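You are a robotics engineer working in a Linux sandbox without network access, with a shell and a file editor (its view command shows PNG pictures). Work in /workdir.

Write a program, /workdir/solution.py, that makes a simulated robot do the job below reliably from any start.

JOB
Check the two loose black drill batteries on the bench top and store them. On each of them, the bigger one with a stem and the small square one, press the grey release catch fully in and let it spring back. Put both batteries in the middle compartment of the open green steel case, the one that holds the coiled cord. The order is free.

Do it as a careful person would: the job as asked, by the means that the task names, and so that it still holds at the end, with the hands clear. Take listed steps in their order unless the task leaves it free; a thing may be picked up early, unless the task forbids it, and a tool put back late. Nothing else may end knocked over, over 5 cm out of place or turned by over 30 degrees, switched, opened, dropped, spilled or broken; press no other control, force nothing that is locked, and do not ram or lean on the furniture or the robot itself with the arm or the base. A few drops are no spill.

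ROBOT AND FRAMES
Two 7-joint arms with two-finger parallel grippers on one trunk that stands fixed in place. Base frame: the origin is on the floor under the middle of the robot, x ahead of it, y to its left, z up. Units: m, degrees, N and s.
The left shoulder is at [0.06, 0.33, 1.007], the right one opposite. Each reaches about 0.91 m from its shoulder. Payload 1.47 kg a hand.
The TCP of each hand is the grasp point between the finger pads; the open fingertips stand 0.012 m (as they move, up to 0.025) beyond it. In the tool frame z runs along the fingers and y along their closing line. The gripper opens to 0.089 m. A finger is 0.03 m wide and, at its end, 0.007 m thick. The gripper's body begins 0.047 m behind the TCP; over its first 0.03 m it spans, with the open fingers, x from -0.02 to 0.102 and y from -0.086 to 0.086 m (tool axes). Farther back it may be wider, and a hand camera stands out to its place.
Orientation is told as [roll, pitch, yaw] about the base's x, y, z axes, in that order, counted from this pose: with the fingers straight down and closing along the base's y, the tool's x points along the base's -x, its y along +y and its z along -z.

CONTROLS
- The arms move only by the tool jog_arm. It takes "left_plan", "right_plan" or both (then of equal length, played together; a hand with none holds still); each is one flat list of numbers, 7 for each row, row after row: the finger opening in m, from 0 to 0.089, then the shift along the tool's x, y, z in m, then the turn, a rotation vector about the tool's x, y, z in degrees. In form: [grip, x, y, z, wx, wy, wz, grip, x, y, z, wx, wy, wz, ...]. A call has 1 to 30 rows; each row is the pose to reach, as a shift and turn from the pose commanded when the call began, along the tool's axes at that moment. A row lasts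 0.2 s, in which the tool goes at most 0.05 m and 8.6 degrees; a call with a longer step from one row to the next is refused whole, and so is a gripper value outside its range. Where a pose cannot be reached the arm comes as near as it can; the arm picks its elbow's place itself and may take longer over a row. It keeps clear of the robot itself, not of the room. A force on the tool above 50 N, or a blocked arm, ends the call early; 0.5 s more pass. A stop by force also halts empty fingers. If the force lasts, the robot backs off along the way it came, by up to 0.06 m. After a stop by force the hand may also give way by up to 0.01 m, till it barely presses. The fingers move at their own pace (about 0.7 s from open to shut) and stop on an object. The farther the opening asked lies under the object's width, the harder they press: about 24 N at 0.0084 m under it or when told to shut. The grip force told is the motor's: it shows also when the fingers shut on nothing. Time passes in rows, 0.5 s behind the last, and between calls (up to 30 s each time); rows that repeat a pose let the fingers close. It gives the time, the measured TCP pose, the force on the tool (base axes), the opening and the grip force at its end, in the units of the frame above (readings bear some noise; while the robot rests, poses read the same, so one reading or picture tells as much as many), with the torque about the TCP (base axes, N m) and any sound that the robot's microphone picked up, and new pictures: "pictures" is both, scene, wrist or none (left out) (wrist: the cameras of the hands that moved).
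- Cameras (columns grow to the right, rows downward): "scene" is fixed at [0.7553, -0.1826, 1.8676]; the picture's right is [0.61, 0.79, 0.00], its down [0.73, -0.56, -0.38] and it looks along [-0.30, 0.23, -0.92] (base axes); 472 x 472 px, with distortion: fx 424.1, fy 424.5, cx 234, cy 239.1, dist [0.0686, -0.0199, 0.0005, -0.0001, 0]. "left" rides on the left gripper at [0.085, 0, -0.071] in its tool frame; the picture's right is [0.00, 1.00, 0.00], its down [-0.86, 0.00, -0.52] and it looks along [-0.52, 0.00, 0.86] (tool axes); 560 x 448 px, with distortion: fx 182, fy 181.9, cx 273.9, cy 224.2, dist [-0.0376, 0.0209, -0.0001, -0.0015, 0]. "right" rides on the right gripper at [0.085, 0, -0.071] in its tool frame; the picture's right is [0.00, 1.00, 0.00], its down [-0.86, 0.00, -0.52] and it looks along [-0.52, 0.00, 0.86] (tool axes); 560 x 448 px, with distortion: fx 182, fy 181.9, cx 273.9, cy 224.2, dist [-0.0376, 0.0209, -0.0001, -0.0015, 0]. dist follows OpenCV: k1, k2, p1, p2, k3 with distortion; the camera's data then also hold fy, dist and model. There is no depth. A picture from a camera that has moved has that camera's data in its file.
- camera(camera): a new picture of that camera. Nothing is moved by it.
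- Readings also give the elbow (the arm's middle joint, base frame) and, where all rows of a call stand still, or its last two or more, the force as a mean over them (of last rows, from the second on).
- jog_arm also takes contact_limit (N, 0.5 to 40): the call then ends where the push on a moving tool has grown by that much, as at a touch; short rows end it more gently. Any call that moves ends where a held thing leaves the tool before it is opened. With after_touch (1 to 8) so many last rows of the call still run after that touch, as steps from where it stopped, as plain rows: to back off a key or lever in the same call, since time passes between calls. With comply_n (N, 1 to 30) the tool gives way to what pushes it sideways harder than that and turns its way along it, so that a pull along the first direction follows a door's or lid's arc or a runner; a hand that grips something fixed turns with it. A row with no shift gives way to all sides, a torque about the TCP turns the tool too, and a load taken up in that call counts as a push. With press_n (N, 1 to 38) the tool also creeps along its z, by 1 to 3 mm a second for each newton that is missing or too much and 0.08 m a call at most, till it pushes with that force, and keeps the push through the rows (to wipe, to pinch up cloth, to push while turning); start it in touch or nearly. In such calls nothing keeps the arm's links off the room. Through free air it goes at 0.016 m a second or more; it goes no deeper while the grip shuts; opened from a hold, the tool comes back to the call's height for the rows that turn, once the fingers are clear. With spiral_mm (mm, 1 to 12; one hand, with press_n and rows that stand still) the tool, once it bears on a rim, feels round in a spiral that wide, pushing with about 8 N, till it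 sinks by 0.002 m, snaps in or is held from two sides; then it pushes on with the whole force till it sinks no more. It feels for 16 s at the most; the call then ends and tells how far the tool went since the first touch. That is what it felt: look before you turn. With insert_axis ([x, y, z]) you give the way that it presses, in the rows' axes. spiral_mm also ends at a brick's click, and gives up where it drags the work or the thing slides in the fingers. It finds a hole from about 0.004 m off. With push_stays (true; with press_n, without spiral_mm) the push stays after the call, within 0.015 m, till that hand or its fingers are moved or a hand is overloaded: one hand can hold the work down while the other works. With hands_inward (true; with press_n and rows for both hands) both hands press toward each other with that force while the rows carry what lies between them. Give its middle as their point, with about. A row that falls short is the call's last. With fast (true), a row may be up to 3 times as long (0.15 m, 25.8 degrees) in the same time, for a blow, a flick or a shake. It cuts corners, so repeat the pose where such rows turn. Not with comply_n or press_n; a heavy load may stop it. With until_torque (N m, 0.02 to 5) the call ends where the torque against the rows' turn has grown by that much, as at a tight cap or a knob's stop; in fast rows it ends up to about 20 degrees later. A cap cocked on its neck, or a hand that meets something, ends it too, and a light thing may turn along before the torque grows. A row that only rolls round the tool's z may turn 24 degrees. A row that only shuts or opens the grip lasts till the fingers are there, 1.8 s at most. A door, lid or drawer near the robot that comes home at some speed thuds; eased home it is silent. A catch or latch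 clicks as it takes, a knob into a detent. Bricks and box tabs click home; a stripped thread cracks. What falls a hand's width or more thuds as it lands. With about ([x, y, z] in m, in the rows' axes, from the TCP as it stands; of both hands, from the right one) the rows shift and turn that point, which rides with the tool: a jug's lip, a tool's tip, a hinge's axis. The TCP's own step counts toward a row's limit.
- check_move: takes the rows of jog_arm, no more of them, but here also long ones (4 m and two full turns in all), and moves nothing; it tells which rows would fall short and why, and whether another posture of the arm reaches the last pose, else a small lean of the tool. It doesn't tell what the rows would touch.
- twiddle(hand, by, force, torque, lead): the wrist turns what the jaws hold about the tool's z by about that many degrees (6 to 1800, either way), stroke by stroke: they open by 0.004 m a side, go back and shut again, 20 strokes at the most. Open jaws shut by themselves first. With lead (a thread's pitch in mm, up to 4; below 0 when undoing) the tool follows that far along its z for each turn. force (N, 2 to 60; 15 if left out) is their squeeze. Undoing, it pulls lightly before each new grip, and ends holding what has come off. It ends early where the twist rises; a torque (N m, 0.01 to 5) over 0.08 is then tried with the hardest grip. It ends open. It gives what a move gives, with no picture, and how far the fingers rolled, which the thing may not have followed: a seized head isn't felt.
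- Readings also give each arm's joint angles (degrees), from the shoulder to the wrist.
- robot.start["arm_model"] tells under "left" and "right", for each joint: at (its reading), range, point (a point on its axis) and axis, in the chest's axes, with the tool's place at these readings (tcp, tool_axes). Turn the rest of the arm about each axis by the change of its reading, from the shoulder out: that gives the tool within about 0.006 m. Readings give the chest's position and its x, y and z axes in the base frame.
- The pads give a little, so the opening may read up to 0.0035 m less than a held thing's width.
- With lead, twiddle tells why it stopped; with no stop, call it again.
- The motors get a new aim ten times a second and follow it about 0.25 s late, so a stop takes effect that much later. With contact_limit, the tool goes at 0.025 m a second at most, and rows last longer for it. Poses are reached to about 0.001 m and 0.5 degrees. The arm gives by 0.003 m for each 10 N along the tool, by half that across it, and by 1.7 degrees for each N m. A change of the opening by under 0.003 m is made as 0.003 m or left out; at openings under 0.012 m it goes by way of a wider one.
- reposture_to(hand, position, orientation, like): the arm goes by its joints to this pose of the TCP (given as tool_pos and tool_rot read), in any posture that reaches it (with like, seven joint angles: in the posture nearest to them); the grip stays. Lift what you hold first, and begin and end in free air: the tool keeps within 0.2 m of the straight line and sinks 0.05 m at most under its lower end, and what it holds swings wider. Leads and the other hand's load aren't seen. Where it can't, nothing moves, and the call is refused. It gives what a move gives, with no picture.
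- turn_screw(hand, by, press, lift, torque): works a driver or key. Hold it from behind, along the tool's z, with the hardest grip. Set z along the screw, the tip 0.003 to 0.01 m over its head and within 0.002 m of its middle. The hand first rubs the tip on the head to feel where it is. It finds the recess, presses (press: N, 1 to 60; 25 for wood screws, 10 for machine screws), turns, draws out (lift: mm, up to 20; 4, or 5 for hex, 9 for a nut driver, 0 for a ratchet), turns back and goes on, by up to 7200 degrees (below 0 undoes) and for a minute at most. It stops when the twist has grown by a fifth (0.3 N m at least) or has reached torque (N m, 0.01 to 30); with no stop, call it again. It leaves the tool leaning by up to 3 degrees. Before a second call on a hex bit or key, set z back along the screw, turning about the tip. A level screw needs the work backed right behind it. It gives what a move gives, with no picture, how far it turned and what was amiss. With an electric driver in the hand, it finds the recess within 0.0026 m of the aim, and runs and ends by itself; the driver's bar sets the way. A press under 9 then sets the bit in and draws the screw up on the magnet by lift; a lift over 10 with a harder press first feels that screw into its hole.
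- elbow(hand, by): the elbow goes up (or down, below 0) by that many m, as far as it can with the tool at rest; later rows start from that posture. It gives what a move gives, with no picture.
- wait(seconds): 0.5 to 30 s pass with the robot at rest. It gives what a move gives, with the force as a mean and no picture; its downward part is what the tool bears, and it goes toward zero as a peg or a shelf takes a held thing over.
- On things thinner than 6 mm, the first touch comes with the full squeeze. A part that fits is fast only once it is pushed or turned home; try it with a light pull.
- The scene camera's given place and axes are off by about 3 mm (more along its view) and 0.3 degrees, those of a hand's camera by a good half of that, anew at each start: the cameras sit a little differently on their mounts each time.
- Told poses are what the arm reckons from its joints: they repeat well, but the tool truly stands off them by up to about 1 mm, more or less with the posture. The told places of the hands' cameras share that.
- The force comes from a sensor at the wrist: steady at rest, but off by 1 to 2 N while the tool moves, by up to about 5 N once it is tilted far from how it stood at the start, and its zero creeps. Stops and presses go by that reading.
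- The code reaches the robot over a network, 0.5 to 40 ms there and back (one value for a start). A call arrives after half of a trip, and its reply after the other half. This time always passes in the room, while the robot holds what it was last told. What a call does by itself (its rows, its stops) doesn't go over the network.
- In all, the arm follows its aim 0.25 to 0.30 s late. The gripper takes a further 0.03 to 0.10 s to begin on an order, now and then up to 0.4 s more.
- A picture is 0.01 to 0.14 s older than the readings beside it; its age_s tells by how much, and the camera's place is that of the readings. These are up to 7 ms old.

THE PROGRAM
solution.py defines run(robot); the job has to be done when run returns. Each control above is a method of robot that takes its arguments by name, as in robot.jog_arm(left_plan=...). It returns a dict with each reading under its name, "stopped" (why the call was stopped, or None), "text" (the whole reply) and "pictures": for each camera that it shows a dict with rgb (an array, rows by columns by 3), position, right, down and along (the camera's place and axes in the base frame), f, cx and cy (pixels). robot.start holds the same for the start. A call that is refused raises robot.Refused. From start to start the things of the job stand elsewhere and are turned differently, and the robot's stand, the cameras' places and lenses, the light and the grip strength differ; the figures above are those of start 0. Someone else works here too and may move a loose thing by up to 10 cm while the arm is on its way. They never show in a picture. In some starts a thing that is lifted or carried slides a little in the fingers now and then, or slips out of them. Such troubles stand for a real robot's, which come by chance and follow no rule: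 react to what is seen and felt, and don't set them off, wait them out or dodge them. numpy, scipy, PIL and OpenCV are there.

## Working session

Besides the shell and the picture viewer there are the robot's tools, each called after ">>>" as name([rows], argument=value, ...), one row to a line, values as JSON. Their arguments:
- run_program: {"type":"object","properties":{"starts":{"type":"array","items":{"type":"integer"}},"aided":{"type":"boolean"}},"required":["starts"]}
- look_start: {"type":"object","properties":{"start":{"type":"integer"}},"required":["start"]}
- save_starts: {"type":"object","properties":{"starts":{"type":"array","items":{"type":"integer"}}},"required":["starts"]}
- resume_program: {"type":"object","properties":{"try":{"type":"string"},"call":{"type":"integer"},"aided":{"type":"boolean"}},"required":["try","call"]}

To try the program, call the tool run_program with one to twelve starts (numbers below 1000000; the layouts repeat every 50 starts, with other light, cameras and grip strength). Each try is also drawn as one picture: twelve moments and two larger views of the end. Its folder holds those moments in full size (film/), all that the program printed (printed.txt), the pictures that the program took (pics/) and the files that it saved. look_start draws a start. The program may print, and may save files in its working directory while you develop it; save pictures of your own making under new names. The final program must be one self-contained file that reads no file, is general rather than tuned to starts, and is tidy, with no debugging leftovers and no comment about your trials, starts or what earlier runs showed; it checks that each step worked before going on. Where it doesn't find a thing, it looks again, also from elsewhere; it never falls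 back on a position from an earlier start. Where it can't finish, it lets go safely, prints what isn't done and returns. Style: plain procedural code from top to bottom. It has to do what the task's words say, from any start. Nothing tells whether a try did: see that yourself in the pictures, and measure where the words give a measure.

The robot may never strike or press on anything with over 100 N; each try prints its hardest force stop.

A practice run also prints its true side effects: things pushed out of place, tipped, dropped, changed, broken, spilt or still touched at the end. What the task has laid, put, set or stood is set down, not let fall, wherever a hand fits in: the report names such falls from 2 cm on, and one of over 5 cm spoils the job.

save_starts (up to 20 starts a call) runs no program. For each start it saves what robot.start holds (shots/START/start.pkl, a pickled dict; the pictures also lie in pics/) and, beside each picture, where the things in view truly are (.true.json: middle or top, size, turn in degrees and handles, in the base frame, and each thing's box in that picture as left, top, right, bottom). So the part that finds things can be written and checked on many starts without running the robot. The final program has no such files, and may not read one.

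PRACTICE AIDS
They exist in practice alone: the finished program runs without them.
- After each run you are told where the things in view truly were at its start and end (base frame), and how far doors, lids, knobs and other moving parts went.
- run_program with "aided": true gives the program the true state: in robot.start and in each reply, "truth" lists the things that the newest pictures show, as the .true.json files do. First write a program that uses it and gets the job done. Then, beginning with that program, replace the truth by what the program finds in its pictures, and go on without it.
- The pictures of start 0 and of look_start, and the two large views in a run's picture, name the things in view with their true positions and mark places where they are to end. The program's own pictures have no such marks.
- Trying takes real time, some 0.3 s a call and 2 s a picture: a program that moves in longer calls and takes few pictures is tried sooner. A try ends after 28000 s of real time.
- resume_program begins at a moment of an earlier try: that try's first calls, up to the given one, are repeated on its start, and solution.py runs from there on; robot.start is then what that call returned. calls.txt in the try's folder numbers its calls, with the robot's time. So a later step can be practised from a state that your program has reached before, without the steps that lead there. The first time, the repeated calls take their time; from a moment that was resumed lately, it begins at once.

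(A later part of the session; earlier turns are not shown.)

>>> run_program(starts=[0,1,3,4,5,6,7,8])

```text
start 0: the program ran to its end; ended at 389 s after 232 calls; force stops 0; side effects: none; picture: runs/010_start0/film.png
truly, at the start (base frame, m): stem battery catch middle [0.73, -0.06, 0.921], turned to -0.0 degrees (shut 0.0, open 7.0); stem battery middle [0.757, -0.06, 0.886], turned -90.0 degrees; steel case middle bay top [0.617, 0.305, 0.854], turned -90.0 degrees; square battery catch middle [0.529, -0.289, 0.891], turned to -0.0 degrees (shut 0.0, open 7.0); square battery middle [0.568, -0.283, 0.873], turned 9.0 degrees; steel drill case latch middle [0.504, 0.15, 0.902], turned to 172.0 degrees (shut 0.0, open 172.0); steel case handle middle [0.479, 0.297, 0.897], turned to 28.2 degrees (shut 0.0, open 85.0)
truly, at the end (base frame, m): stem battery catch middle [0.582, 0.257, 0.932], turned to -0.0 degrees (shut 0.0, open 7.0); stem battery middle [0.58, 0.288, 0.9], turned 4.0 degrees; steel case middle bay top [0.617, 0.305, 0.854], turned -90.0 degrees; square battery catch middle [0.663, 0.303, 0.907], turned to -0.0 degrees (shut 0.0, open 7.0); square battery middle [0.66, 0.341, 0.887], turned 90.0 degrees; steel case handle middle [0.479, 0.297, 0.897], turned to 28.5 degrees (shut 0.0, open 85.0); steel drill case latch middle [0.504, 0.45, 0.902], turned to 172.0 degrees (shut 0.0, open 172.0); steel drill case latch middle [0.504, 0.15, 0.902], turned to 172.0 degrees (shut 0.0, open 172.0); box charger middle [0.637, 0.442, 0.903], turned -90.0 degrees; box charger cord middle [0.617, 0.323, 0.865]; steel drill case middle [0.656, 0.3, 0.896], turned -90.0 degrees
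truly, parts that move: stem battery catch turns from 0 (shut) to 7 (open) degrees: -0 at the start, -0 to 7 on the way, -0 at the end; square battery catch turns from 0 (shut) to 7 (open) degrees: -0 at the start, -0 to 7 on the way, -0 at the end; steel drill case latch turns from 0 (shut) to 172 (open) degrees: 172 at the start, 172 to 172 on the way, 172 at the end; steel case handle turns from 0 (shut) to 85 (open) degrees: 28.2 at the start, 28.2 to 28.5 on the way, 28.5 at the end; steel drill case latch turns from 0 (shut) to 172 (open) degrees: 172 at the start, 172 to 172 on the way, 172 at the end; steel drill case latch turns from 0 (shut) to 172 (open) degrees: 172 at the start, 172 to 172 on the way, 172 at the end; old cordless drill chuck turns from 0 (shut) to 360 (open) degrees: 0.4 at the start, 0.4 to 0.4 on the way, 0.4 at the end; old cordless drill trigger slides from 0 (shut) to 8 (open) mm: -0 at the start, -0 to -0 on the way, -0 at the end
Both catches are pressed and both batteries are stored.

start 1: the program ran to its end; ended at 526 s after 420 calls; force stops 0; side effects: none; picture: runs/010_start1/film.png
truly, at the start (base frame, m): stem battery catch middle [0.58, -0.21, 0.921], turned to -0.0 degrees (shut 0.0, open 7.0); stem battery middle [0.607, -0.21, 0.886], turned -90.0 degrees; steel case middle bay top [0.467, 0.155, 0.854], turned -90.0 degrees; square battery catch middle [0.42, -0.324, 0.891], turned to -0.0 degrees (shut 0.0, open 7.0); square battery middle [0.44, -0.29, 0.873], turned 59.0 degrees; steel drill case latch middle [0.354, 0.0, 0.902], turned to 172.0 degrees (shut 0.0, open 172.0); steel case handle middle [0.329, 0.147, 0.897], turned to 28.2 degrees (shut 0.0, open 85.0); box charger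 cord middle [0.465, 0.175, 0.871]; old cordless drill trigger middle [0.563, 0.054, 0.883], slid to -0.0 (shut 0.0, open 0.008); box charger plug middle [0.546, 0.105, 0.871], turned -174.0 degrees; steel drill case middle [0.506, 0.15, 0.896], turned -90.0 degrees; old cordless drill middle [0.556, 0.055, 0.883], turned 90.0 degrees; steel drill case latch middle [0.354, 0.3, 0.902], turned to 172.0 degrees (shut 0.0, open 172.0); box charger middle [0.488, 0.292, 0.903], turned -90.0 degrees; steel drill case lid middle [0.734, 0.15, 1.06], turned to 121.0 degrees (shut 0.0, open 121.0); old cordless drill chuck middle [0.608, 0.162, 0.882], turned to 0.4 degrees (shut 0.0, open 360.0)
truly, at the end (base frame, m): stem battery catch middle [0.58, -0.21, 0.921], turned to -0.0 degrees (shut 0.0, open 7.0); stem battery middle [0.607, -0.21, 0.886], turned -90.0 degrees; steel case middle bay top [0.467, 0.155, 0.854], turned -90.0 degrees; square battery catch middle [0.42, -0.324, 0.891], turned to -0.0 degrees (shut 0.0, open 7.0); square battery middle [0.44, -0.29, 0.873], turned 59.0 degrees; steel drill case latch middle [0.354, 0.3, 0.902], turned to 172.0 degrees (shut 0.0, open 172.0); box charger middle [0.488, 0.292, 0.903], turned -90.0 degrees; steel case handle middle [0.329, 0.147, 0.897], turned to 28.2 degrees (shut 0.0, open 85.0); compact drill trigger middle [0.577, 0.472, 0.905], slid to -0.0 (shut 0.0, open 0.008); compact drill middle [0.561, 0.473, 0.905], turned 90.0 degrees; box charger cord middle [0.465, 0.175, 0.871]; steel drill case middle [0.506, 0.15, 0.896], turned -90.0 degrees; old cordless drill chuck middle [0.608, 0.162, 0.882], turned to 0.4 degrees (shut 0.0, open 360.0); box charger plug middle [0.546, 0.105, 0.871], turned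 -174.0 degrees; steel drill case lid middle [0.734, 0.15, 1.06], turned to 121.0 degrees (shut 0.0, open 121.0)
truly, parts that move: stem battery catch turns from 0 (shut) to 7 (open) degrees: -0 at the start, -0 to -0 on the way, -0 at the end; square battery catch turns from 0 (shut) to 7 (open) degrees: -0 at the start, -0 to -0 on the way, -0 at the end; steel drill case latch turns from 0 (shut) to 172 (open) degrees: 172 at the start, 172 to 172 on the way, 172 at the end; steel case handle turns from 0 (shut) to 85 (open) degrees: 28.2 at the start, 28.2 to 28.2 on the way, 28.2 at the end; old cordless drill trigger slides from 0 (shut) to 8 (open) mm: -0 at the start, -0 to -0 on the way, -0 at the end; steel drill case latch turns from 0 (shut) to 172 (open) degrees: 172 at the start, 172 to 172 on the way, 172 at the end; steel drill case lid turns from 0 (shut) to 121 (open) degrees: 121 at the start, 121 to 121 on the way, 121 at the end; old cordless drill chuck turns from 0 (shut) to 360 (open) degrees: 0.4 at the start, 0.4 to 0.4 on the way, 0.4 at the end
Setback: the square battery's catch didn't go in to its stop
Setback: the square battery's catch didn't go in to its stop
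Setback: the square battery's catch didn't go in to its stop
Setback: the square battery's catch didn't go in to its stop
Setback: the square battery's catch didn't go in to its stop
Setback: the square battery's catch didn't go in to its stop
Setback: the square battery's catch didn't go in to its stop
Setback: the square battery's catch didn't go in to its stop
the stem battery's catch isn't pressed; the square battery's catch isn't pr

start 3: the program ran to its end; ended at 692 s after 426 calls; force stops 0; side effects: none; picture: runs/010_start3/film.png
truly, at the start (base frame, m): stem battery catch middle [0.58, -0.26, 0.921], turned to -0.0 degrees (shut 0.0, open 7.0); stem battery middle [0.607, -0.26, 0.886], turned -90.0 degrees; steel case middle bay top [0.467, 0.105, 0.854], turned -90.0 degrees; square battery catch middle [0.498, -0.214, 0.891], turned to -0.0 degrees (shut 0.0, open 7.0); square battery middle [0.489, -0.176, 0.873], turned 103.0 degrees; steel case handle middle [0.329, 0.097, 0.897], turned to 28.2 degrees (shut 0.0, open 85.0); steel drill case latch middle [0.354, -0.05, 0.902], turned to 172.0 degrees (shut 0.0, open 172.0); box charger cord middle [0.465, 0.125, 0.871]; steel drill case latch middle [0.354, 0.25, 0.902], turned to 172.0 degrees (shut 0.0, open 172.0); steel drill case middle [0.506, 0.1, 0.896], turned -90.0 degrees; box charger plug middle [0.545, 0.055, 0.871], turned -174.0 degrees; box charger middle [0.487, 0.242, 0.903], turned -90.0 degrees; old cordless drill trigger middle [0.563, 0.004, 0.883], slid to -0.0 (shut 0.0, open 0.008); old cordless drill middle [0.556, 0.005, 0.883], turned 90.0 degrees; steel drill case lid middle [0.734, 0.1, 1.06], turned to 121.0 degrees (shut 0.0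, open 121.0); old cordless drill chuck middle [0.608, 0.112, 0.882], turned to 0.4 degrees (shut 0.0, open 360.0)
truly, at the end (base frame, m): stem battery catch middle [0.45, 0.052, 0.931], turned to -0.0 degrees (shut 0.0, open 7.0); stem battery middle [0.449, 0.082, 0.898], turned 0.0 degrees; steel case middle bay top [0.467, 0.105, 0.854], turned -90.0 degrees; square battery catch middle [0.511, 0.107, 0.908], turned to -0.0 degrees (shut 0.0, open 7.0); square battery middle [0.508, 0.144, 0.885], turned 91.0 degrees; steel drill case latch middle [0.354, 0.25, 0.902], turned to 172.0 degrees (shut 0.0, open 172.0); box charger middle [0.487, 0.242, 0.903], turned -90.0 degrees; compact drill middle [0.561, 0.423, 0.905], turned 90.0 degrees; steel case handle middle [0.329, 0.097, 0.897], turned to 28.8 degrees (shut 0.0, open 85.0); steel drill case middle [0.505, 0.1, 0.896], turned -90.0 degrees; box charger cord middle [0.462, 0.123, 0.866]; steel drill case latch middle [0.354, -0.05, 0.902], turned to 172.0 degrees (shut 0.0, open 172.0); moulded drill case middle [0.521, 0.614, 0.877], turned -90.0 degrees
truly, parts that move: stem battery catch turns from 0 (shut) to 7 (open) degrees: -0 at the start, -0 to 7 on the way, -0 at the end; square battery catch turns from 0 (shut) to 7 (open) degrees: -0 at the start, -0 to 7 on the way, -0 at the end; steel case handle turns from 0 (shut) to 85 (open) degrees: 28.2 at the start, 28.2 to 28.8 on the way, 28.8 at the end; steel drill case latch turns from 0 (shut) to 172 (open) degrees: 172 at the start, 172 to 172 on the way, 172 at the end; steel drill case latch turns from 0 (shut) to 172 (open) degrees: 172 at the start, 172 to 172 on the way, 172 at the end; old cordless drill trigger slides from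 0 (shut) to 8 (open) mm: -0 at the start, -0 to -0 on the way, -0 at the end; steel drill case lid turns from 0 (shut) to 121 (open) degrees: 121 at the start, 121 to 121 on the way, 121 at the end; old cordless drill chuck turns from 0 (shut) to 360 (open) degrees: 0.4 at the start, 0.4 to 0.4 on the way, 0.4 at the end
Setback: the fingertips missed the stem battery's catch
Setback: a place is out of reach
Setback: a place is out of reach
Setback: a place is out of reach
Setback: a place is out of reach
Setback: a place is out of reach
Setback: the fingers didn't get round the stem battery
Both catches are pressed and both batteries are stored.

start 4: the program ran to its end; ended at 213 s after 134 calls; force stops 0; side effects: none; picture: runs/010_start4/film.png
truly, at the start (base frame, m): stem battery catch middle [0.68, -0.11, 0.921], turned to -0.0 degrees (shut 0.0, open 7.0); stem battery middle [0.707, -0.11, 0.886], turned -90.0 degrees; steel case middle bay top [0.567, 0.255, 0.854], turned -90.0 degrees; square battery catch middle [0.522, -0.186, 0.891], turned to -0.0 degrees (shut 0.0, open 7.0); square battery middle [0.487, -0.203, 0.873], turned -154.0 degrees; steel drill case latch middle [0.454, 0.1, 0.902], turned to 172.0 degrees (shut 0.0, open 172.0); steel case handle middle [0.429, 0.247, 0.897], turned to 28.2 degrees (shut 0.0, open 85.0); box charger cord middle [0.565, 0.275, 0.871]; steel drill case latch middle [0.454, 0.4, 0.902], turned to 172.0 degrees (shut 0.0, open 172.0)
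truly, at the end (base frame, m): stem battery catch middle [0.532, 0.208, 0.932], turned to -0.0 degrees (shut 0.0, open 7.0); stem battery middle [0.531, 0.24, 0.901], turned 2.0 degrees; steel case middle bay top [0.567, 0.255, 0.854], turned -90.0 degrees; square battery catch middle [0.616, 0.256, 0.908], turned to -0.0 degrees (shut 0.0, open 7.0); square battery middle [0.615, 0.294, 0.887], turned 91.0 degrees; steel drill case latch middle [0.454, 0.4, 0.902], turned to 172.0 degrees (shut 0.0, open 172.0); steel case handle middle [0.429, 0.247, 0.897], turned to 28.5 degrees (shut 0.0, open 85.0); box charger middle [0.588, 0.392, 0.903], turned -90.0 degrees; box charger cord middle [0.566, 0.272, 0.864]; steel drill case latch middle [0.454, 0.1, 0.902], turned to 172.0 degrees (shut 0.0, open 172.0); steel drill case middle [0.606, 0.25, 0.896], turned -90.0 degrees; box charger plug middle [0.645, 0.206, 0.875], turned -91.0 degrees
truly, parts that move: stem battery catch turns from 0 (shut) to 7 (open) degrees: -0 at the start, -0 to 7 on the way, -0 at the end; square battery catch turns from 0 (shut) to 7 (open) degrees: -0 at the start, -0 to 7 on the way, -0 at the end; steel drill case latch turns from 0 (shut) to 172 (open) degrees: 172 at the start, 172 to 172 on the way, 172 at the end; steel case handle turns from 0 (shut) to 85 (open) degrees: 28.2 at the start, 28.2 to 28.5 on the way, 28.5 at the end; steel drill case latch turns from 0 (shut) to 172 (open) degrees: 172 at the start, 172 to 172 on the way, 172 at the end; old cordless drill chuck turns from 0 (shut) to 360 (open) degrees: 0.4 at the start, 0.4 to 0.4 on the way, 0.4 at the end; old cordless drill trigger slides from 0 (shut) to 8 (open) mm: -0 at the start, -0 to -0 on the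 way, -0 at the end; steel drill case lid turns from 0 (shut) to 121 (open) degrees: 121 at the start, 121 to 121 on the way, 121 at the end
Both catches are pressed and both batteries are stored.

start 5: the program ran to its end; ended at 690 s after 440 calls; force stops 0; side effects: none; picture: runs/010_start5/film.png
truly, at the start (base frame, m): stem battery catch middle [0.63, -0.16, 0.921], turned to -0.0 degrees (shut 0.0, open 7.0); stem battery middle [0.657, -0.16, 0.886], turned -90.0 degrees; steel case middle bay top [0.517, 0.205, 0.854], turned -90.0 degrees; square battery catch middle [0.415, -0.229, 0.891], turned to -0.0 degrees (shut 0.0, open 7.0); square battery middle [0.451, -0.244, 0.873], turned -23.0 degrees; steel drill case latch middle [0.404, 0.05, 0.902], turned to 172.0 degrees (shut 0.0, open 172.0); steel case handle middle [0.379, 0.197, 0.897], turned to 28.2 degrees (shut 0.0, open 85.0); box charger cord middle [0.515, 0.225, 0.871]; steel drill case latch middle [0.404, 0.35, 0.902], turned to 172.0 degrees (shut 0.0, open 172.0); old cordless drill trigger middle [0.613, 0.104, 0.883], slid to -0.0 (shut 0.0, open 0.008); box charger plug middle [0.596, 0.155, 0.871], turned -174.0 degrees; old cordless drill middle [0.606, 0.105, 0.883], turned 90.0 degrees; steel drill case middle [0.556, 0.2, 0.896], turned -90.0 degrees
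truly, at the end (base frame, m): stem battery catch middle [0.625, -0.157, 0.921], turned to -0.0 degrees (shut 0.0, open 7.0); stem battery middle [0.652, -0.159, 0.886], turned -95.0 degrees; steel case middle bay top [0.517, 0.205, 0.854], turned -90.0 degrees; square battery catch middle [0.43, -0.3, 0.891], turned to -0.0 degrees (shut 0.0, open 7.0); square battery middle [0.465, -0.318, 0.873], turned -27.0 degrees; steel drill case latch middle [0.404, 0.35, 0.902], turned to 172.0 degrees (shut 0.0, open 172.0); steel case handle middle [0.379, 0.197, 0.897], turned to 28.2 degrees (shut 0.0, open 85.0); box charger middle [0.538, 0.342, 0.903], turned -90.0 degrees; box charger cord middle [0.515, 0.225, 0.871]; steel drill case middle [0.556, 0.2, 0.896], turned -90.0 degrees; steel drill case latch middle [0.404, 0.05, 0.902], turned to 172.0 degrees (shut 0.0, open 172.0); compact drill middle [0.611, 0.523, 0.905], turned 90.0 degrees; box charger plug middle [0.596, 0.155, 0.871], turned -174.0 degrees
truly, parts that move: stem battery catch turns from 0 (shut) to 7 (open) degrees: -0 at the start, -0 to 7 on the way, -0 at the end; square battery catch turns from 0 (shut) to 7 (open) degrees: -0 at the start, -0 to 7 on the way, -0 at the end; steel drill case latch turns from 0 (shut) to 172 (open) degrees: 172 at the start, 172 to 172 on the way, 172 at the end; steel case handle turns from 0 (shut) to 85 (open) degrees: 28.2 at the start, 28.2 to 28.2 on the way, 28.2 at the end; steel drill case latch turns from 0 (shut) to 172 (open) degrees: 172 at the start, 172 to 172 on the way, 172 at the end; old cordless drill trigger slides from 0 (shut) to 8 (open) mm: -0 at the start, -0 to -0 on the way, -0 at the end; compact drill trigger slides from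 0 (shut) to 8 (open) mm: -0 at the start, -0 to -0 on the way, -0 at the end; steel drill case lid turns from 0 (shut) to 121 (open) degrees: 121 at the start, 121 to 121 on the way, 121 at the end
Setback: the square battery's catch didn't spring back
Setback: the square battery's catch didn't spring back
Setback: a place is out of reach
Setback: a place is out of reach
Setback: a place is out of reach
Setback: a place is out of reach
Setback: a place is out of reach
Setback: a place is out of reach
the stem battery wasn't seen in the middle compartment; the square battery

start 6: the program ran to its end; ended at 475 s after 278 calls; force stops 0; side effects: none; picture: runs/010_start6/film.png
truly, at the start (base frame, m): stem battery catch middle [0.73, -0.06, 0.921], turned to -0.0 degrees (shut 0.0, open 7.0); stem battery middle [0.757, -0.06, 0.886], turned -90.0 degrees; steel case middle bay top [0.617, 0.305, 0.854], turned -90.0 degrees; square battery catch middle [0.684, -0.233, 0.891], turned to -0.0 degrees (shut 0.0, open 7.0); square battery middle [0.69, -0.194, 0.873], turned 81.0 degrees; steel drill case latch middle [0.504, 0.15, 0.902], turned to 172.0 degrees (shut 0.0, open 172.0); steel case handle middle [0.479, 0.297, 0.897], turned to 28.2 degrees (shut 0.0, open 85.0)
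truly, at the end (base frame, m): stem battery catch middle [0.583, 0.258, 0.932], turned to -0.0 degrees (shut 0.0, open 7.0); stem battery middle [0.583, 0.289, 0.9], turned 1.0 degrees; steel case middle bay top [0.617, 0.305, 0.854], turned -90.0 degrees; square battery catch middle [0.664, 0.298, 0.908], turned to -0.0 degrees (shut 0.0, open 7.0); square battery middle [0.662, 0.336, 0.886], turned 91.0 degrees; steel case handle middle [0.479, 0.297, 0.897], turned to 28.4 degrees (shut 0.0, open 85.0); steel drill case latch middle [0.504, 0.45, 0.902], turned to 172.0 degrees (shut 0.0, open 172.0); steel drill case latch middle [0.504, 0.15, 0.902], turned to 172.0 degrees (shut 0.0, open 172.0); box charger middle [0.638, 0.442, 0.903], turned -90.0 degrees; box charger cord middle [0.613, 0.323, 0.865]; steel drill case middle [0.656, 0.3, 0.896], turned -90.0 degrees
truly, parts that move: stem battery catch turns from 0 (shut) to 7 (open) degrees: -0 at the start, -0 to 7 on the way, -0 at the end; square battery catch turns from 0 (shut) to 7 (open) degrees: -0 at the start, -0 to 7 on the way, -0 at the end; steel drill case latch turns from 0 (shut) to 172 (open) degrees: 172 at the start, 172 to 172 on the way, 172 at the end; steel case handle turns from 0 (shut) to 85 (open) degrees: 28.2 at the start, 28.2 to 28.4 on the way, 28.4 at the end; steel drill case latch turns from 0 (shut) to 172 (open) degrees: 172 at the start, 172 to 172 on the way, 172 at the end; steel drill case latch turns from 0 (shut) to 172 (open) degrees: 172 at the start, 172 to 172 on the way, 172 at the end; old cordless drill chuck turns from 0 (shut) to 360 (open) degrees: 0.4 at the start, 0.4 to 0.4 on the way, 0.4 at the end; old cordless drill trigger slides from 0 (shut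) to 8 (open) mm: -0 at the start, -0 to -0 on the way, -0 at the end
Setback: stopped in row 8 (left hand): the held thing left the tool; the co
Setback: stopped in row 4 (left hand): the held thing left the tool; the co
Both catches are pressed and both batteries are stored.

start 7: the program ran to its end; ended at 715 s after 429 calls; force stops 0; side effects: none; picture: runs/010_start7/film.png
truly, at the start (base frame, m): stem battery catch middle [0.58, -0.21, 0.921], turned to -0.0 degrees (shut 0.0, open 7.0); stem battery middle [0.607, -0.21, 0.886], turned -90.0 degrees; steel case middle bay top [0.467, 0.155, 0.854], turned -90.0 degrees; square battery catch middle [0.453, -0.316, 0.891], turned to -0.0 degrees (shut 0.0, open 7.0); square battery middle [0.441, -0.279, 0.873], turned 108.0 degrees; steel drill case latch middle [0.354, 0.0, 0.902], turned to 172.0 degrees (shut 0.0, open 172.0); steel case handle middle [0.329, 0.147, 0.897], turned to 28.2 degrees (shut 0.0, open 85.0); box charger cord middle [0.465, 0.175, 0.871]; box charger plug middle [0.546, 0.105, 0.871], turned -174.0 degrees; old cordless drill trigger middle [0.563, 0.054, 0.883], slid to -0.0 (shut 0.0, open 0.008); steel drill case latch middle [0.354, 0.3, 0.902], turned to 172.0 degrees (shut 0.0, open 172.0); steel drill case middle [0.506, 0.15, 0.896], turned -90.0 degrees; old cordless drill middle [0.556, 0.055, 0.883], turned 90.0 degrees; box charger middle [0.488, 0.292, 0.903], turned -90.0 degrees; old cordless drill chuck middle [0.608, 0.162, 0.882], turned to 0.4 degrees (shut 0.0, open 360.0); old cordless drill direction switch middle [0.64, 0.08, 0.882], slid to 0.0 (shut 0.0, open 0.012)
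truly, at the end (base frame, m): stem battery catch middle [0.579, -0.209, 0.921], turned to -0.0 degrees (shut 0.0, open 7.0); stem battery middle [0.607, -0.209, 0.886], turned -91.0 degrees; steel case middle bay top [0.467, 0.155, 0.854], turned -90.0 degrees; square battery catch middle [0.453, -0.317, 0.891], turned to -0.0 degrees (shut 0.0, open 7.0); square battery middle [0.44, -0.279, 0.873], turned 108.0 degrees; steel drill case latch middle [0.354, 0.3, 0.902], turned to 172.0 degrees (shut 0.0, open 172.0); box charger middle [0.488, 0.292, 0.903], turned -90.0 degrees; steel case handle middle [0.329, 0.147, 0.897], turned to 28.2 degrees (shut 0.0, open 85.0); compact drill middle [0.561, 0.473, 0.905], turned 90.0 degrees; box charger cord middle [0.465, 0.175, 0.871]; steel drill case middle [0.506, 0.15, 0.896], turned -90.0 degrees; old cordless drill chuck middle [0.608, 0.162, 0.882], turned to 0.4 degrees (shut 0.0, open 360.0); box charger plug middle [0.546, 0.105, 0.871], turned -174.0 degrees; steel drill case lid middle [0.734, 0.15, 1.06], turned to 121.0 degrees (shut 0.0, open 121.0)
truly, parts that move: stem battery catch turns from 0 (shut) to 7 (open) degrees: -0 at the start, -0 to 7 on the way, -0 at the end; square battery catch turns from 0 (shut) to 7 (open) degrees: -0 at the start, -0 to 7 on the way, -0 at the end; steel drill case latch turns from 0 (shut) to 172 (open) degrees: 172 at the start, 172 to 172 on the way, 172 at the end; steel case handle turns from 0 (shut) to 85 (open) degrees: 28.2 at the start, 28.2 to 28.2 on the way, 28.2 at the end; old cordless drill trigger slides from 0 (shut) to 8 (open) mm: -0 at the start, -0 to -0 on the way, -0 at the end; steel drill case latch turns from 0 (shut) to 172 (open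) degrees: 172 at the start, 172 to 172 on the way, 172 at the end; old cordless drill chuck turns from 0 (shut) to 360 (open) degrees: 0.4 at the start, 0.4 to 0.4 on the way, 0.4 at the end; old cordless drill direction switch slides from 0 (shut) to 12 (open) mm: 0 at the start, 0 to 0 on the way, 0 at the end
Setback: a place is out of reach
Setback: a place is out of reach
Setback: a place is out of reach
Setback: a place is out of reach
Setback: a place is out of reach
Setback: a place is out of reach
Setback: a place is out of reach
Setback: a place is out of reach
the stem battery wasn't seen in the middle compartment; the square battery

start 8: the program ran to its end; ended at 703 s after 436 calls; force stops 0; side effects: none; picture: runs/010_start8/film.png
truly, at the start (base frame, m): stem battery catch middle [0.63, -0.21, 0.921], turned to -0.0 degrees (shut 0.0, open 7.0); stem battery middle [0.657, -0.21, 0.886], turned -90.0 degrees; steel case middle bay top [0.517, 0.155, 0.854], turned -90.0 degrees; square battery catch middle [0.417, -0.219, 0.891], turned to -0.0 degrees (shut 0.0, open 7.0); square battery middle [0.451, -0.239, 0.873], turned -31.0 degrees; steel case handle middle [0.379, 0.147, 0.897], turned to 28.2 degrees (shut 0.0, open 85.0); steel drill case latch middle [0.404, 0.0, 0.902], turned to 172.0 degrees (shut 0.0, open 172.0); box charger cord middle [0.515, 0.175, 0.871]; steel drill case latch middle [0.404, 0.3, 0.902], turned to 172.0 degrees (shut 0.0, open 172.0); steel drill case middle [0.556, 0.15, 0.896], turned -90.0 degrees; box charger plug middle [0.595, 0.105, 0.871], turned -174.0 degrees; box charger middle [0.537, 0.292, 0.903], turned -90.0 degrees; old cordless drill trigger middle [0.613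, 0.054, 0.883], slid to -0.0 (shut 0.0, open 0.008); old cordless drill middle [0.606, 0.055, 0.883], turned 90.0 degrees; old cordless drill chuck middle [0.658, 0.162, 0.882], turned to 0.4 degrees (shut 0.0, open 360.0); steel drill case lid middle [0.784, 0.15, 1.06], turned to 121.0 degrees (shut 0.0, open 121.0)
truly, at the end (base frame, m): stem battery catch middle [0.629, -0.209, 0.921], turned to -0.0 degrees (shut 0.0, open 7.0); stem battery middle [0.657, -0.209, 0.886], turned -91.0 degrees; steel case middle bay top [0.517, 0.155, 0.854], turned -90.0 degrees; square battery catch middle [0.418, -0.219, 0.891], turned to -0.0 degrees (shut 0.0, open 7.0); square battery middle [0.45, -0.241, 0.873], turned -33.0 degrees; steel drill case latch middle [0.404, 0.3, 0.902], turned to 172.0 degrees (shut 0.0, open 172.0); box charger middle [0.537, 0.292, 0.903], turned -90.0 degrees; steel case handle middle [0.379, 0.147, 0.897], turned to 28.2 degrees (shut 0.0, open 85.0); box charger cord middle [0.515, 0.175, 0.871]; steel drill case middle [0.556, 0.15, 0.896], turned -90.0 degrees; compact drill middle [0.611, 0.473, 0.905], turned 90.0 degrees
truly, parts that move: stem battery catch turns from 0 (shut) to 7 (open) degrees: -0 at the start, -0 to 7 on the way, -0 at the end; square battery catch turns from 0 (shut) to 7 (open) degrees: -0 at the start, -0 to 7 on the way, -0 at the end; steel case handle turns from 0 (shut) to 85 (open) degrees: 28.2 at the start, 28.2 to 28.2 on the way, 28.2 at the end; steel drill case latch turns from 0 (shut) to 172 (open) degrees: 172 at the start, 172 to 172 on the way, 172 at the end; steel drill case latch turns from 0 (shut) to 172 (open) degrees: 172 at the start, 172 to 172 on the way, 172 at the end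; old cordless drill trigger slides from 0 (shut) to 8 (open) mm: -0 at the start, -0 to -0 on the way, -0 at the end; old cordless drill chuck turns from 0 (shut) to 360 (open) degrees: 0.4 at the start, 0.4 to 0.4 on the way, 0.4 at the end; steel drill case lid turns from 0 (shut) to 121 (open) degrees: 121 at the start, 121 to 121 on the way, 121 at the end
Setback: the square battery's catch didn't spring back
Setback: a place is out of reach
Setback: a place is out of reach
Setback: a place is out of reach
Setback: a place is out of reach
Setback: a place is out of reach
Setback: a place is out of reach
Setback: a place is out of reach
the stem battery wasn't seen in the middle compartment; the square battery
```

```bash
cd /workdir && wc -l src/*.py && cat src/a_head.py src/b_arm.py
```

```text
  249 src/a_head.py
  197 src/b_arm.py
  448 src/c_vision.py
  201 src/d_plan.py
  306 src/e_job.py
 1401 total
"""Press the release catch of two drill batteries and store both in the steel case.

A pose is a pair (position, axes) in the base frame, with the axes as columns.
Lengths are in m, angles in degrees, forces in N.
"""
import functools
import itertools

import cv2
import numpy as np
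from scipy.spatial.transform import Rotation

UP = np.array([0.0, 0.0, 1.0])
FINGERS_DOWN = np.diag([-1.0, 1.0, -1.0])
HAND_CAMERA = np.array([0.085, 0.0, -0.071])
HANDS = ("right", "left")
OPEN = 0.089
RUN_UP = 0.06
TRANSIT = 1.025
BENCH = 0.85
# A finger's thickness at several distances from its tip.
FINGER_PROFILE = ((0.0, 0.007), (0.012, 0.009), (0.025, 0.0105), (0.038, 0.011),
                  (0.047, 0.019), (0.06, 0.03), (0.072, 0.042))
CORNERS = np.array(list(itertools.product((-1.0, 1.0), repeat=3)))
CUBE_TURNS = Rotation.create_group("O").as_matrix().round()

# A battery is a set of rounded boxes (middle, half size, edge radius) in its own
# frame, whose z points up while it lies ready for the press.
PARTS = {
    "stem": {
        "body": ((-0.0225, 0.0, 0.0), (0.025, 0.05, 0.0355), 0.013),
        "stem": ((0.025, 0.015, 0.0), (0.0225, 0.018, 0.016), 0.0035),
        "seam": ((-0.0113, 0.0, 0.0), (0.001, 0.051, 0.036), 0.0003),
        "catch": ((-0.027, 0.0, 0.038), (0.0085, 0.0145, 0.0025), 0.0005),
        "tongue": ((-0.0115, 0.0, 0.0345), (0.0075, 0.0128, 0.0015), 0.0003),
    },
    "square": {
        "body": ((0.0, 0.0, 0.0), (0.04, 0.028, 0.023), 0.009),
        "catch": ((-0.039, 0.0, 0.018), (0.006, 0.012, 0.006), 0.0005),
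        "tongue": ((-0.0395, 0.0, -0.001), (0.001, 0.0105, 0.013), 0.0003),
    },
}
# The middle of each battery's bulk, and the radius of the balls that fill it.
BULK = {"stem": np.array([-0.017, 0.002, 0.0]), "square": np.zeros(3)}
CORE_RADIUS = 0.011

# The case's frame has its origin on the floor of the middle compartment, x toward
# the lid. Its solid parts are boxes (low corner, high corner).
CASE_FLOOR = 0.854
CASE_RIM = 0.089
CASE_BOXES = [
    ((-0.103, -0.205, 0.0), (-0.098, 0.195, CASE_RIM)),  # front wall
    ((0.177, -0.205, 0.0), (0.182, 0.195, CASE_RIM)),  # back wall
    ((-0.103, -0.205, 0.0), (0.182, -0.2, CASE_RIM)),  # right wall
    ((-0.103, 0.19, 0.0), (0.182, 0.6, CASE_RIM)),  # left wall and the case beside it
    ((-0.056, -0.09, 0.0), (0.09, -0.086, 0.064)),  # right divider
    ((-0.03, 0.086, 0.0), (0.106, 0.09, 0.05)),  # left divider
    ((0.101, -0.065, 0.0), (0.106, 0.09, 0.06)),  # back divider
    ((-0.064, 0.094, 0.0), (0.104, 0.185, 0.082)),  # charger
    ((0.008, -0.182, 0.0), (0.031, -0.098, 0.057)),  # drill's foot
    ((0.03, -0.168, 0.0), (0.11, -0.114, 0.053)),  # drill's grip
    ((0.085, -0.115, 0.0), (0.11, -0.093, 0.04)),  # drill's trigger
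    ((0.11, -0.19, 0.0), (0.172, 0.025, 0.057)),  # drill's motor and chuck
    ((0.056, -0.068, 0.0), (0.095, -0.032, 0.034)),  # plug
]
LID_HINGE = np.array([0.182, -0.005, CASE_RIM])
LID_LEAN = 31.0
LID_SIZE = (0.287, 0.4)
BAY_HALF = np.array([0.098, 0.086])
# Where each battery lies best in the middle compartment: off the plug's end of the cord.
HOMES = {"stem": (-0.038, -0.0125), "square": (0.028, 0.036)}

# The least scores at which the case and a battery count as found in pictures.
CASE_FOUND = 0.4
BATTERY_FOUND = 0.48
BATTERY_SURE = 0.6
# Where a hand's camera stands for a look at the bench, into the case (in its frame)
# and at a battery on the bench (from its middle).
SURVEY_EYES = {"right": [(0.45, -0.36, 1.32), (0.5, -0.18, 1.3), (0.52, -0.52, 1.3)],
               "left": [(0.45, 0.33, 1.32), (0.48, 0.15, 1.32), (0.55, 0.28, 1.3)]}
CASE_EYES = [(-0.02, 0.04, 0.28), (0.07, -0.09, 0.28), (-0.03, -0.18, 0.28), (-0.13, -0.06, 0.28)]
BATTERY_EYES = [(-0.08, 0.05, 0.25), (-0.02, -0.09, 0.24), (0.01, 0.0, 0.23)]


# ---------------------------------------------------------------- geometry

def turn(vector):
    """The rotation matrix of a rotation vector."""
    return cv2.Rodrigues(np.radians(np.asarray(vector, float)))[0]


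def turn_vector(axes):
    return Rotation.from_matrix(axes).as_rotvec(degrees=True)


def heading(vector):
    return np.degrees(np.arctan2(vector[1], vector[0]))


def unit(vector):
    return vector / max(np.linalg.norm(vector), 1e-12)


def shortest_turn(source, target):
    """The rotation vector that takes one direction to another."""
    axis = np.cross(source, target)
    return unit(axis) * np.degrees(np.arctan2(np.linalg.norm(axis), source @ target))


def to_base(pose, points):
    return pose[0] + np.asarray(points) @ pose[1].T


def to_local(pose, points):
    return (np.asarray(points) - pose[0]) @ pose[1]


def shifted(pose, shift):
    return pose[0] + shift, pose[1]


def carried(pose, old, new):
    """Where a pose ends up that rides with a frame going from old to new."""
    return to_base(new, to_local(old, pose[0])), new[1] @ old[1].T @ pose[1]


def apart(first, second):
    """How far two poses differ: their shift, and their turn at a battery's edge."""
    return np.linalg.norm(first[0] - second[0]) + 0.0008 * np.linalg.norm(turn_vector(first[1] @ second[1].T))


def grid(low, high, spacing):
    """The points of a lattice that fills a box, no more than this far apart."""
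    steps = [np.linspace(first, last, 1 + int(np.ceil((last - first) / spacing - 1e-6)))
             for first, last in zip(low, high)]
    return np.stack(np.meshgrid(*steps), -1).reshape(-1, 3)


def box_distance(points, middle, half, radius=0.0):
    """Signed distances from points to a rounded box."""
    x, y, z = (np.abs(points[..., i] - middle[i]) - (half[i] - radius) for i in range(3))
    outside = np.sqrt(sum(np.maximum(each, 0) ** 2 for each in (x, y, z)))
    return outside + np.minimum(np.maximum(np.maximum(x, y), z), 0) - radius


# ---------------------------------------------------------------- shapes

def other(name):
    return "stem" if name == "square" else "square"


def solid_parts(name):
    return [PARTS[name][part] for part in ("body", "stem") if part in PARTS[name]]


@functools.lru_cache
def core_points(name):
    """The middles of balls that together fill a battery."""
    return np.float32(np.vstack([
        middle + grid(CORE_RADIUS - np.array(half), np.array(half) - CORE_RADIUS, 0.018)
        for middle, half, _ in solid_parts(name)]))


def extent(name, axes, direction):
    """How far a battery with these axes reaches from its origin in a direction."""
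    d = direction @ axes
    return max(d @ middle + np.abs(d) @ (np.array(half) - radius) + radius
               for middle, half, radius in PARTS[name].values())


def lying(name, spot, axes, floor=BENCH):
    """The pose of a battery that touches a level floor."""
    return np.r_[spot[:2], floor + extent(name, axes, -UP)], axes


def battery_distance(name, pose, points):
    local = to_local(pose, points)
    return np.min([box_distance(local, *part) for part in PARTS[name].values()], axis=0)


def case_distance(case, points):
    local = to_local(case, points)
    distances = [box_distance(local, np.add(low, high) / 2, np.subtract(high, low) / 2)
                 for low, high in CASE_BOXES]
    on_lid = to_local((LID_HINGE, turn([0, LID_LEAN, 0])), local)
    distances.append(box_distance(on_lid, (0, 0, LID_SIZE[0] / 2),
                                  (0.012, LID_SIZE[1] / 2, LID_SIZE[0] / 2)))
    return np.min(distances, axis=0)


def thing_distance(job, name, points):
    """Distances from points to the bench, the case and the battery that isn't named."""
    distances = np.minimum(case_distance(job["case"], points), points[..., 2] - BENCH)
    pose = job["poses"].get(other(name))
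    return np.minimum(distances, battery_distance(other(name), pose, points)) if pose else distances


def placed_cores(name, positions, axes):
    return positions[..., None, :] + core_points(name) @ axes.swapaxes(-1, -2)


def battery_gaps(job, name, positions, axes):
    """For poses of a battery, its gap to other things; below 0 where it cuts into them."""
    return thing_distance(job, name, placed_cores(name, positions, axes)).min(-1) - CORE_RADIUS


def bay_margins(job, name, positions, axes):
    """For poses of a battery, how far it keeps inside the middle compartment's sides."""
    local = to_local(job["case"], placed_cores(name, positions, axes))
    return (BAY_HALF - np.abs(local[..., :2])).min((-1, -2)) - CORE_RADIUS


def in_bay(job, name):
    """Whether a battery was last seen lying in the middle compartment, down at its floor."""
    pose = job["poses"].get(name)
    return bool(pose and bay_margins(job, name, *pose) > -0.012
                and pose[0][2] - extent(name, pose[1], -UP) < CASE_FLOOR + 0.024)


def on_open_bench(case, points):
    """Whether points lie over the bench to the right of the case, which stands at its front edge."""
    local = to_local(case, points)
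    return (local[..., 0] > -0.115) & (local[..., 1] < -0.205)


def tip_length(opening):
    """How far the fingertips stand beyond the TCP: they swing on links."""
    return np.sqrt(0.0547 ** 2 - (opening / 2 - 0.0095) ** 2) - 0.030


@functools.lru_cache
def finger_points(opening):
    """Points in the two fingers by turns, up to their knuckles, in the tool frame."""
    return np.array([(x, side * (opening / 2 + out), tip_length(opening) - back)
                     for back, thickness in FINGER_PROFILE
                     for out in np.linspace(0, thickness, 2 + int(thickness / 0.008))
                     for x in np.linspace(-0.014, 0.014, 5) for side in (-1, 1)])


@functools.lru_cache
def hand_points(opening):
    """Points in the fingers, the gripper's body, its camera and the wrist, in the tool frame."""
    return np.vstack([finger_points(opening),
                      grid((-0.02, -0.04, -0.047), (0.02, 0.04, -0.047), 0.01),
                      grid((0.06, -0.025, -0.05), (0.102, 0.025, -0.05), 0.01),
                      grid((0.102, -0.025, -0.1), (0.102, 0.025, -0.075), 0.025),
                      grid((-0.06, -0.06, -0.28), (0.06, 0.06, -0.1), 0.06)])


# ---------------------------------------------------------------- arm kinematics

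def arm_model(start, hand):
    told = start["arm_model"][hand]
    chest = (np.array(start["chest position"]), np.array(start["chest axes"]).T)
    return {
        "at": np.array(told["at"]),
        "range": np.array(told["range"]),
        "points": to_base(chest, told["point"]),
        "axes": np.array([unit(chest[1] @ axis) for axis in told["axis"]]),
        "tool": (to_base(chest, told["tcp"]),
                 turn(turn_vector(chest[1] @ np.array(told["tool_axes"]).T))),
    }


def forward(arm, joints):
    """The tool's pose and each joint's point and axis at these joint angles."""
    link = (np.zeros(3), np.eye(3))
    points, axes = [], []
    for point, axis, change in zip(arm["points"], arm["axes"], joints - arm["at"]):
        points.append(to_base(link, point))
        axes.append(link[1] @ axis)
        turned = link[1] @ turn(axis * change)
        link = (points[-1] - turned @ point, turned)
    tool = (to_base(link, arm["tool"][0]), link[1] @ arm["tool"][1])
    return tool, np.array(points), np.array(axes)


def near_enough(arm, pose):
    """Whether the wrist's middle stays near enough to the shoulder for a bent elbow."""
    return np.linalg.norm(pose[0] - 0.247 * pose[1][:, 2] - arm["points"][0]) < 0.72


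def posture(arm, pose):
    """Elbow-up joint angles for a tool pose, or None where it isn't in easy reach."""
    if not near_enough(arm, pose):
        return None
    way = pose[0] - arm["points"][0]
    joints = np.array([heading(way) * np.sign(arm["axes"][0][2]), 10, 0, 75, 0, 65, 0.0])
    tool, _, axes = forward(arm, joints)
    have, want = tool[1][:, 0], pose[1][:, 0]
    joints[6] = np.degrees(np.arctan2(np.cross(have, want) @ axes[6], have @ want))
    for _ in range(20):
        tool, points, axes = forward(arm, joints)
        error = np.r_[pose[0] - tool[0], 0.3 * np.radians(turn_vector(pose[1] @ tool[1].T)),
                      -0.05 * np.radians(joints[2])]
        if np.abs(error[:6]).max() < 5e-4:
            easy = 42 < joints[3] < 165 and joints[5] > 15 and abs(joints[6]) < 135
            return joints if easy else None
        slope = np.vstack([np.cross(axes, tool[0] - points).T, 0.3 * axes.T, 0.05 * np.eye(7)[2]])
        step = np.degrees(np.linalg.solve(slope.T @ slope + 2e-4 * np.eye(7), slope.T @ error))
        joints = np.clip(joints + step * min(1, 30 / np.abs(step).max()), *arm["range"].T)
    return None


def outward(arm, position):
    """The level direction from the shoulder to a position."""
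    return unit((position - arm["points"][0]) * [1, 1, 0])


def leant(arm, position, axes, lean):
    """Tool axes leant so that the fingers point away from the shoulder."""
    return turn(lean * np.cross(outward(arm, position), UP)) @ axes


def within_reach(arm, pose):
    """The pose, leant and shifted toward or from the shoulder no more than the arm needs."""
    for step in sorted(range(-20, 40), key=abs):
        position = pose[0] - outward(arm, pose[0]) * 0.005 * step
        candidate = position, leant(arm, position, pose[1], np.clip(1.5 * step, -15, 30))
        if posture(arm, candidate) is not None:
            return candidate
    raise RuntimeError("a place is out of reach")


# ---------------------------------------------------------------- moving

def tool_pose(job, hand):
    reply = job["reply"]
    told = Rotation.from_euler("xyz", reply[hand + "_tool_rot"], degrees=True).as_matrix()
    return np.array(reply[hand + "_tool_pos"]), told @ FINGERS_DOWN


def reading(job, hand, name):
    return np.array(job["reply"][f"{hand}_{name}"])


def lean_and_yaw(arm, pose):
    """A tool pose's lean, and its yaw within the wrist's one turn of range."""
    lean = shortest_turn(-UP, pose[1][:, 2])
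    yaw = heading((turn(-lean) @ pose[1] @ FINGERS_DOWN)[:, 0])
    seam = heading(outward(arm, pose[0]))
    return np.r_[lean, seam + (yaw - seam) % 360]


def between(arm, start, end, share):
    first, last = lean_and_yaw(arm, start), lean_and_yaw(arm, end)
    angles = first + (last - first) * share
    return (start[0] + (end[0] - start[0]) * share,
            turn(angles[:3]) @ turn(UP * angles[3]) @ FINGERS_DOWN)


def line(arm, start, end, step):
    """Poses, one for each row, along a straight line."""
    change = lean_and_yaw(arm, end) - lean_and_yaw(arm, start)
    angle = np.linalg.norm(change[:3]) + abs(change[3])
    count = int(np.ceil(max(np.linalg.norm(end[0] - start[0]) / step, angle / 7.5, 1)))
    return [between(arm, start, end, (row + 1) / count) for row in range(count)]


def move(job, hand, *stations, step=0.04, touch=None):
    """Go through the stations. With touch, stop at that push and tell whether it came."""
    poses = []
    for start, end in zip((tool_pose(job, hand), *stations), stations):
        poses += line(job["arms"][hand], start, end, step)
    options = {"contact_limit": touch} if touch else {}
    for first in range(0, len(poses), 24):
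        rows = poses[first:first + 24]
        here = tool_pose(job, hand)
        plan = [float(number) for position, axes in rows for number in
                (job["grip"][hand], *to_local(here, position), *turn_vector(here[1].T @ axes))]
        job["reply"] = job["robot"].jog_arm(**{hand + "_plan": plan}, **options)
        stopped = job["reply"]["stopped"]
        if stopped and touch and "left the tool" not in stopped:
            return True
        if stopped:
            raise RuntimeError(stopped)
        position, axes = tool_pose(job, hand)
        if (np.linalg.norm(position - rows[-1][0]) > 0.012
                or np.linalg.norm(turn_vector(axes.T @ rows[-1][1])) > 4):
            raise RuntimeError(f"the {hand} arm fell short")
    return False


def nudge(job, hand, shift):
    """Shift the commanded pose, which differs from the measured one under load."""
    row = [job["grip"][hand], *(shift @ tool_pose(job, hand)[1]).tolist(), 0, 0, 0]
    job["reply"] = job["robot"].jog_arm(**{hand + "_plan": row * 3})


def settle(job, hand, pose):
    """Go to a pose and take out what is left of the error."""
    for _ in range(3):
        move(job, hand, pose)
        if np.linalg.norm(tool_pose(job, hand)[0] - pose[0]) < 0.0005:
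            return


def set_grip(job, hand, opening):
    """Move the fingers alone and give the opening that they reach."""
    job["grip"][hand] = opening = float(np.clip(opening, 0.0, OPEN))
    job["reply"] = job["robot"].jog_arm(**{hand + "_plan": [opening, 0, 0, 0, 0, 0, 0] * 2})
    return float(reading(job, hand, "width"))


def rest_pose(hand):
    side = 1 if hand == "left" else -1
    return np.array([0.36, 0.36 * side, 1.19]), turn([0, -20, 0]) @ turn(UP * 180) @ FINGERS_DOWN


def reposture(job, hand):
    """Go by the joints to the rest pose, with the elbow up and the wrist in mid range."""
    position, axes = pose = rest_pose(hand)
    angles = Rotation.from_matrix(axes @ FINGERS_DOWN).as_euler("xyz", degrees=True)
    job["reply"] = job["robot"].reposture_to(
        hand=hand, position=position.tolist(), orientation=angles.tolist(),
        like=posture(job["arms"][hand], pose).tolist())


def overhead(arm, pose):
    """The pose raised to where an empty hand passes over everything but the lid."""
    return within_reach(arm, shifted(pose, UP * max(TRANSIT - pose[0][2], 0.0)))


def rise(job, hand):
    if tool_pose(job, hand)[0][2] < TRANSIT - 0.005:
        move(job, hand, overhead(job["arms"][hand], tool_pose(job, hand)))


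def park(job, hand):
    if np.linalg.norm(tool_pose(job, hand)[0] - rest_pose(hand)[0]) > 0.01:
        rise(job, hand)
        move(job, hand, rest_pose(hand))


def travel(job, hand, pose):
    """Bring an empty hand to a pose, high over the case and the things on the bench."""
    park(job, "left" if hand == "right" else "right")
    arm, here = job["arms"][hand], tool_pose(job, hand)
    swing = abs(lean_and_yaw(arm, here)[3] - lean_and_yaw(arm, pose)[3])
    if np.linalg.norm((here[0] - pose[0])[:2]) > 0.04 or swing > 20:
        rise(job, hand)
        move(job, hand, overhead(arm, pose), pose)
    else:
        move(job, hand, pose)
```

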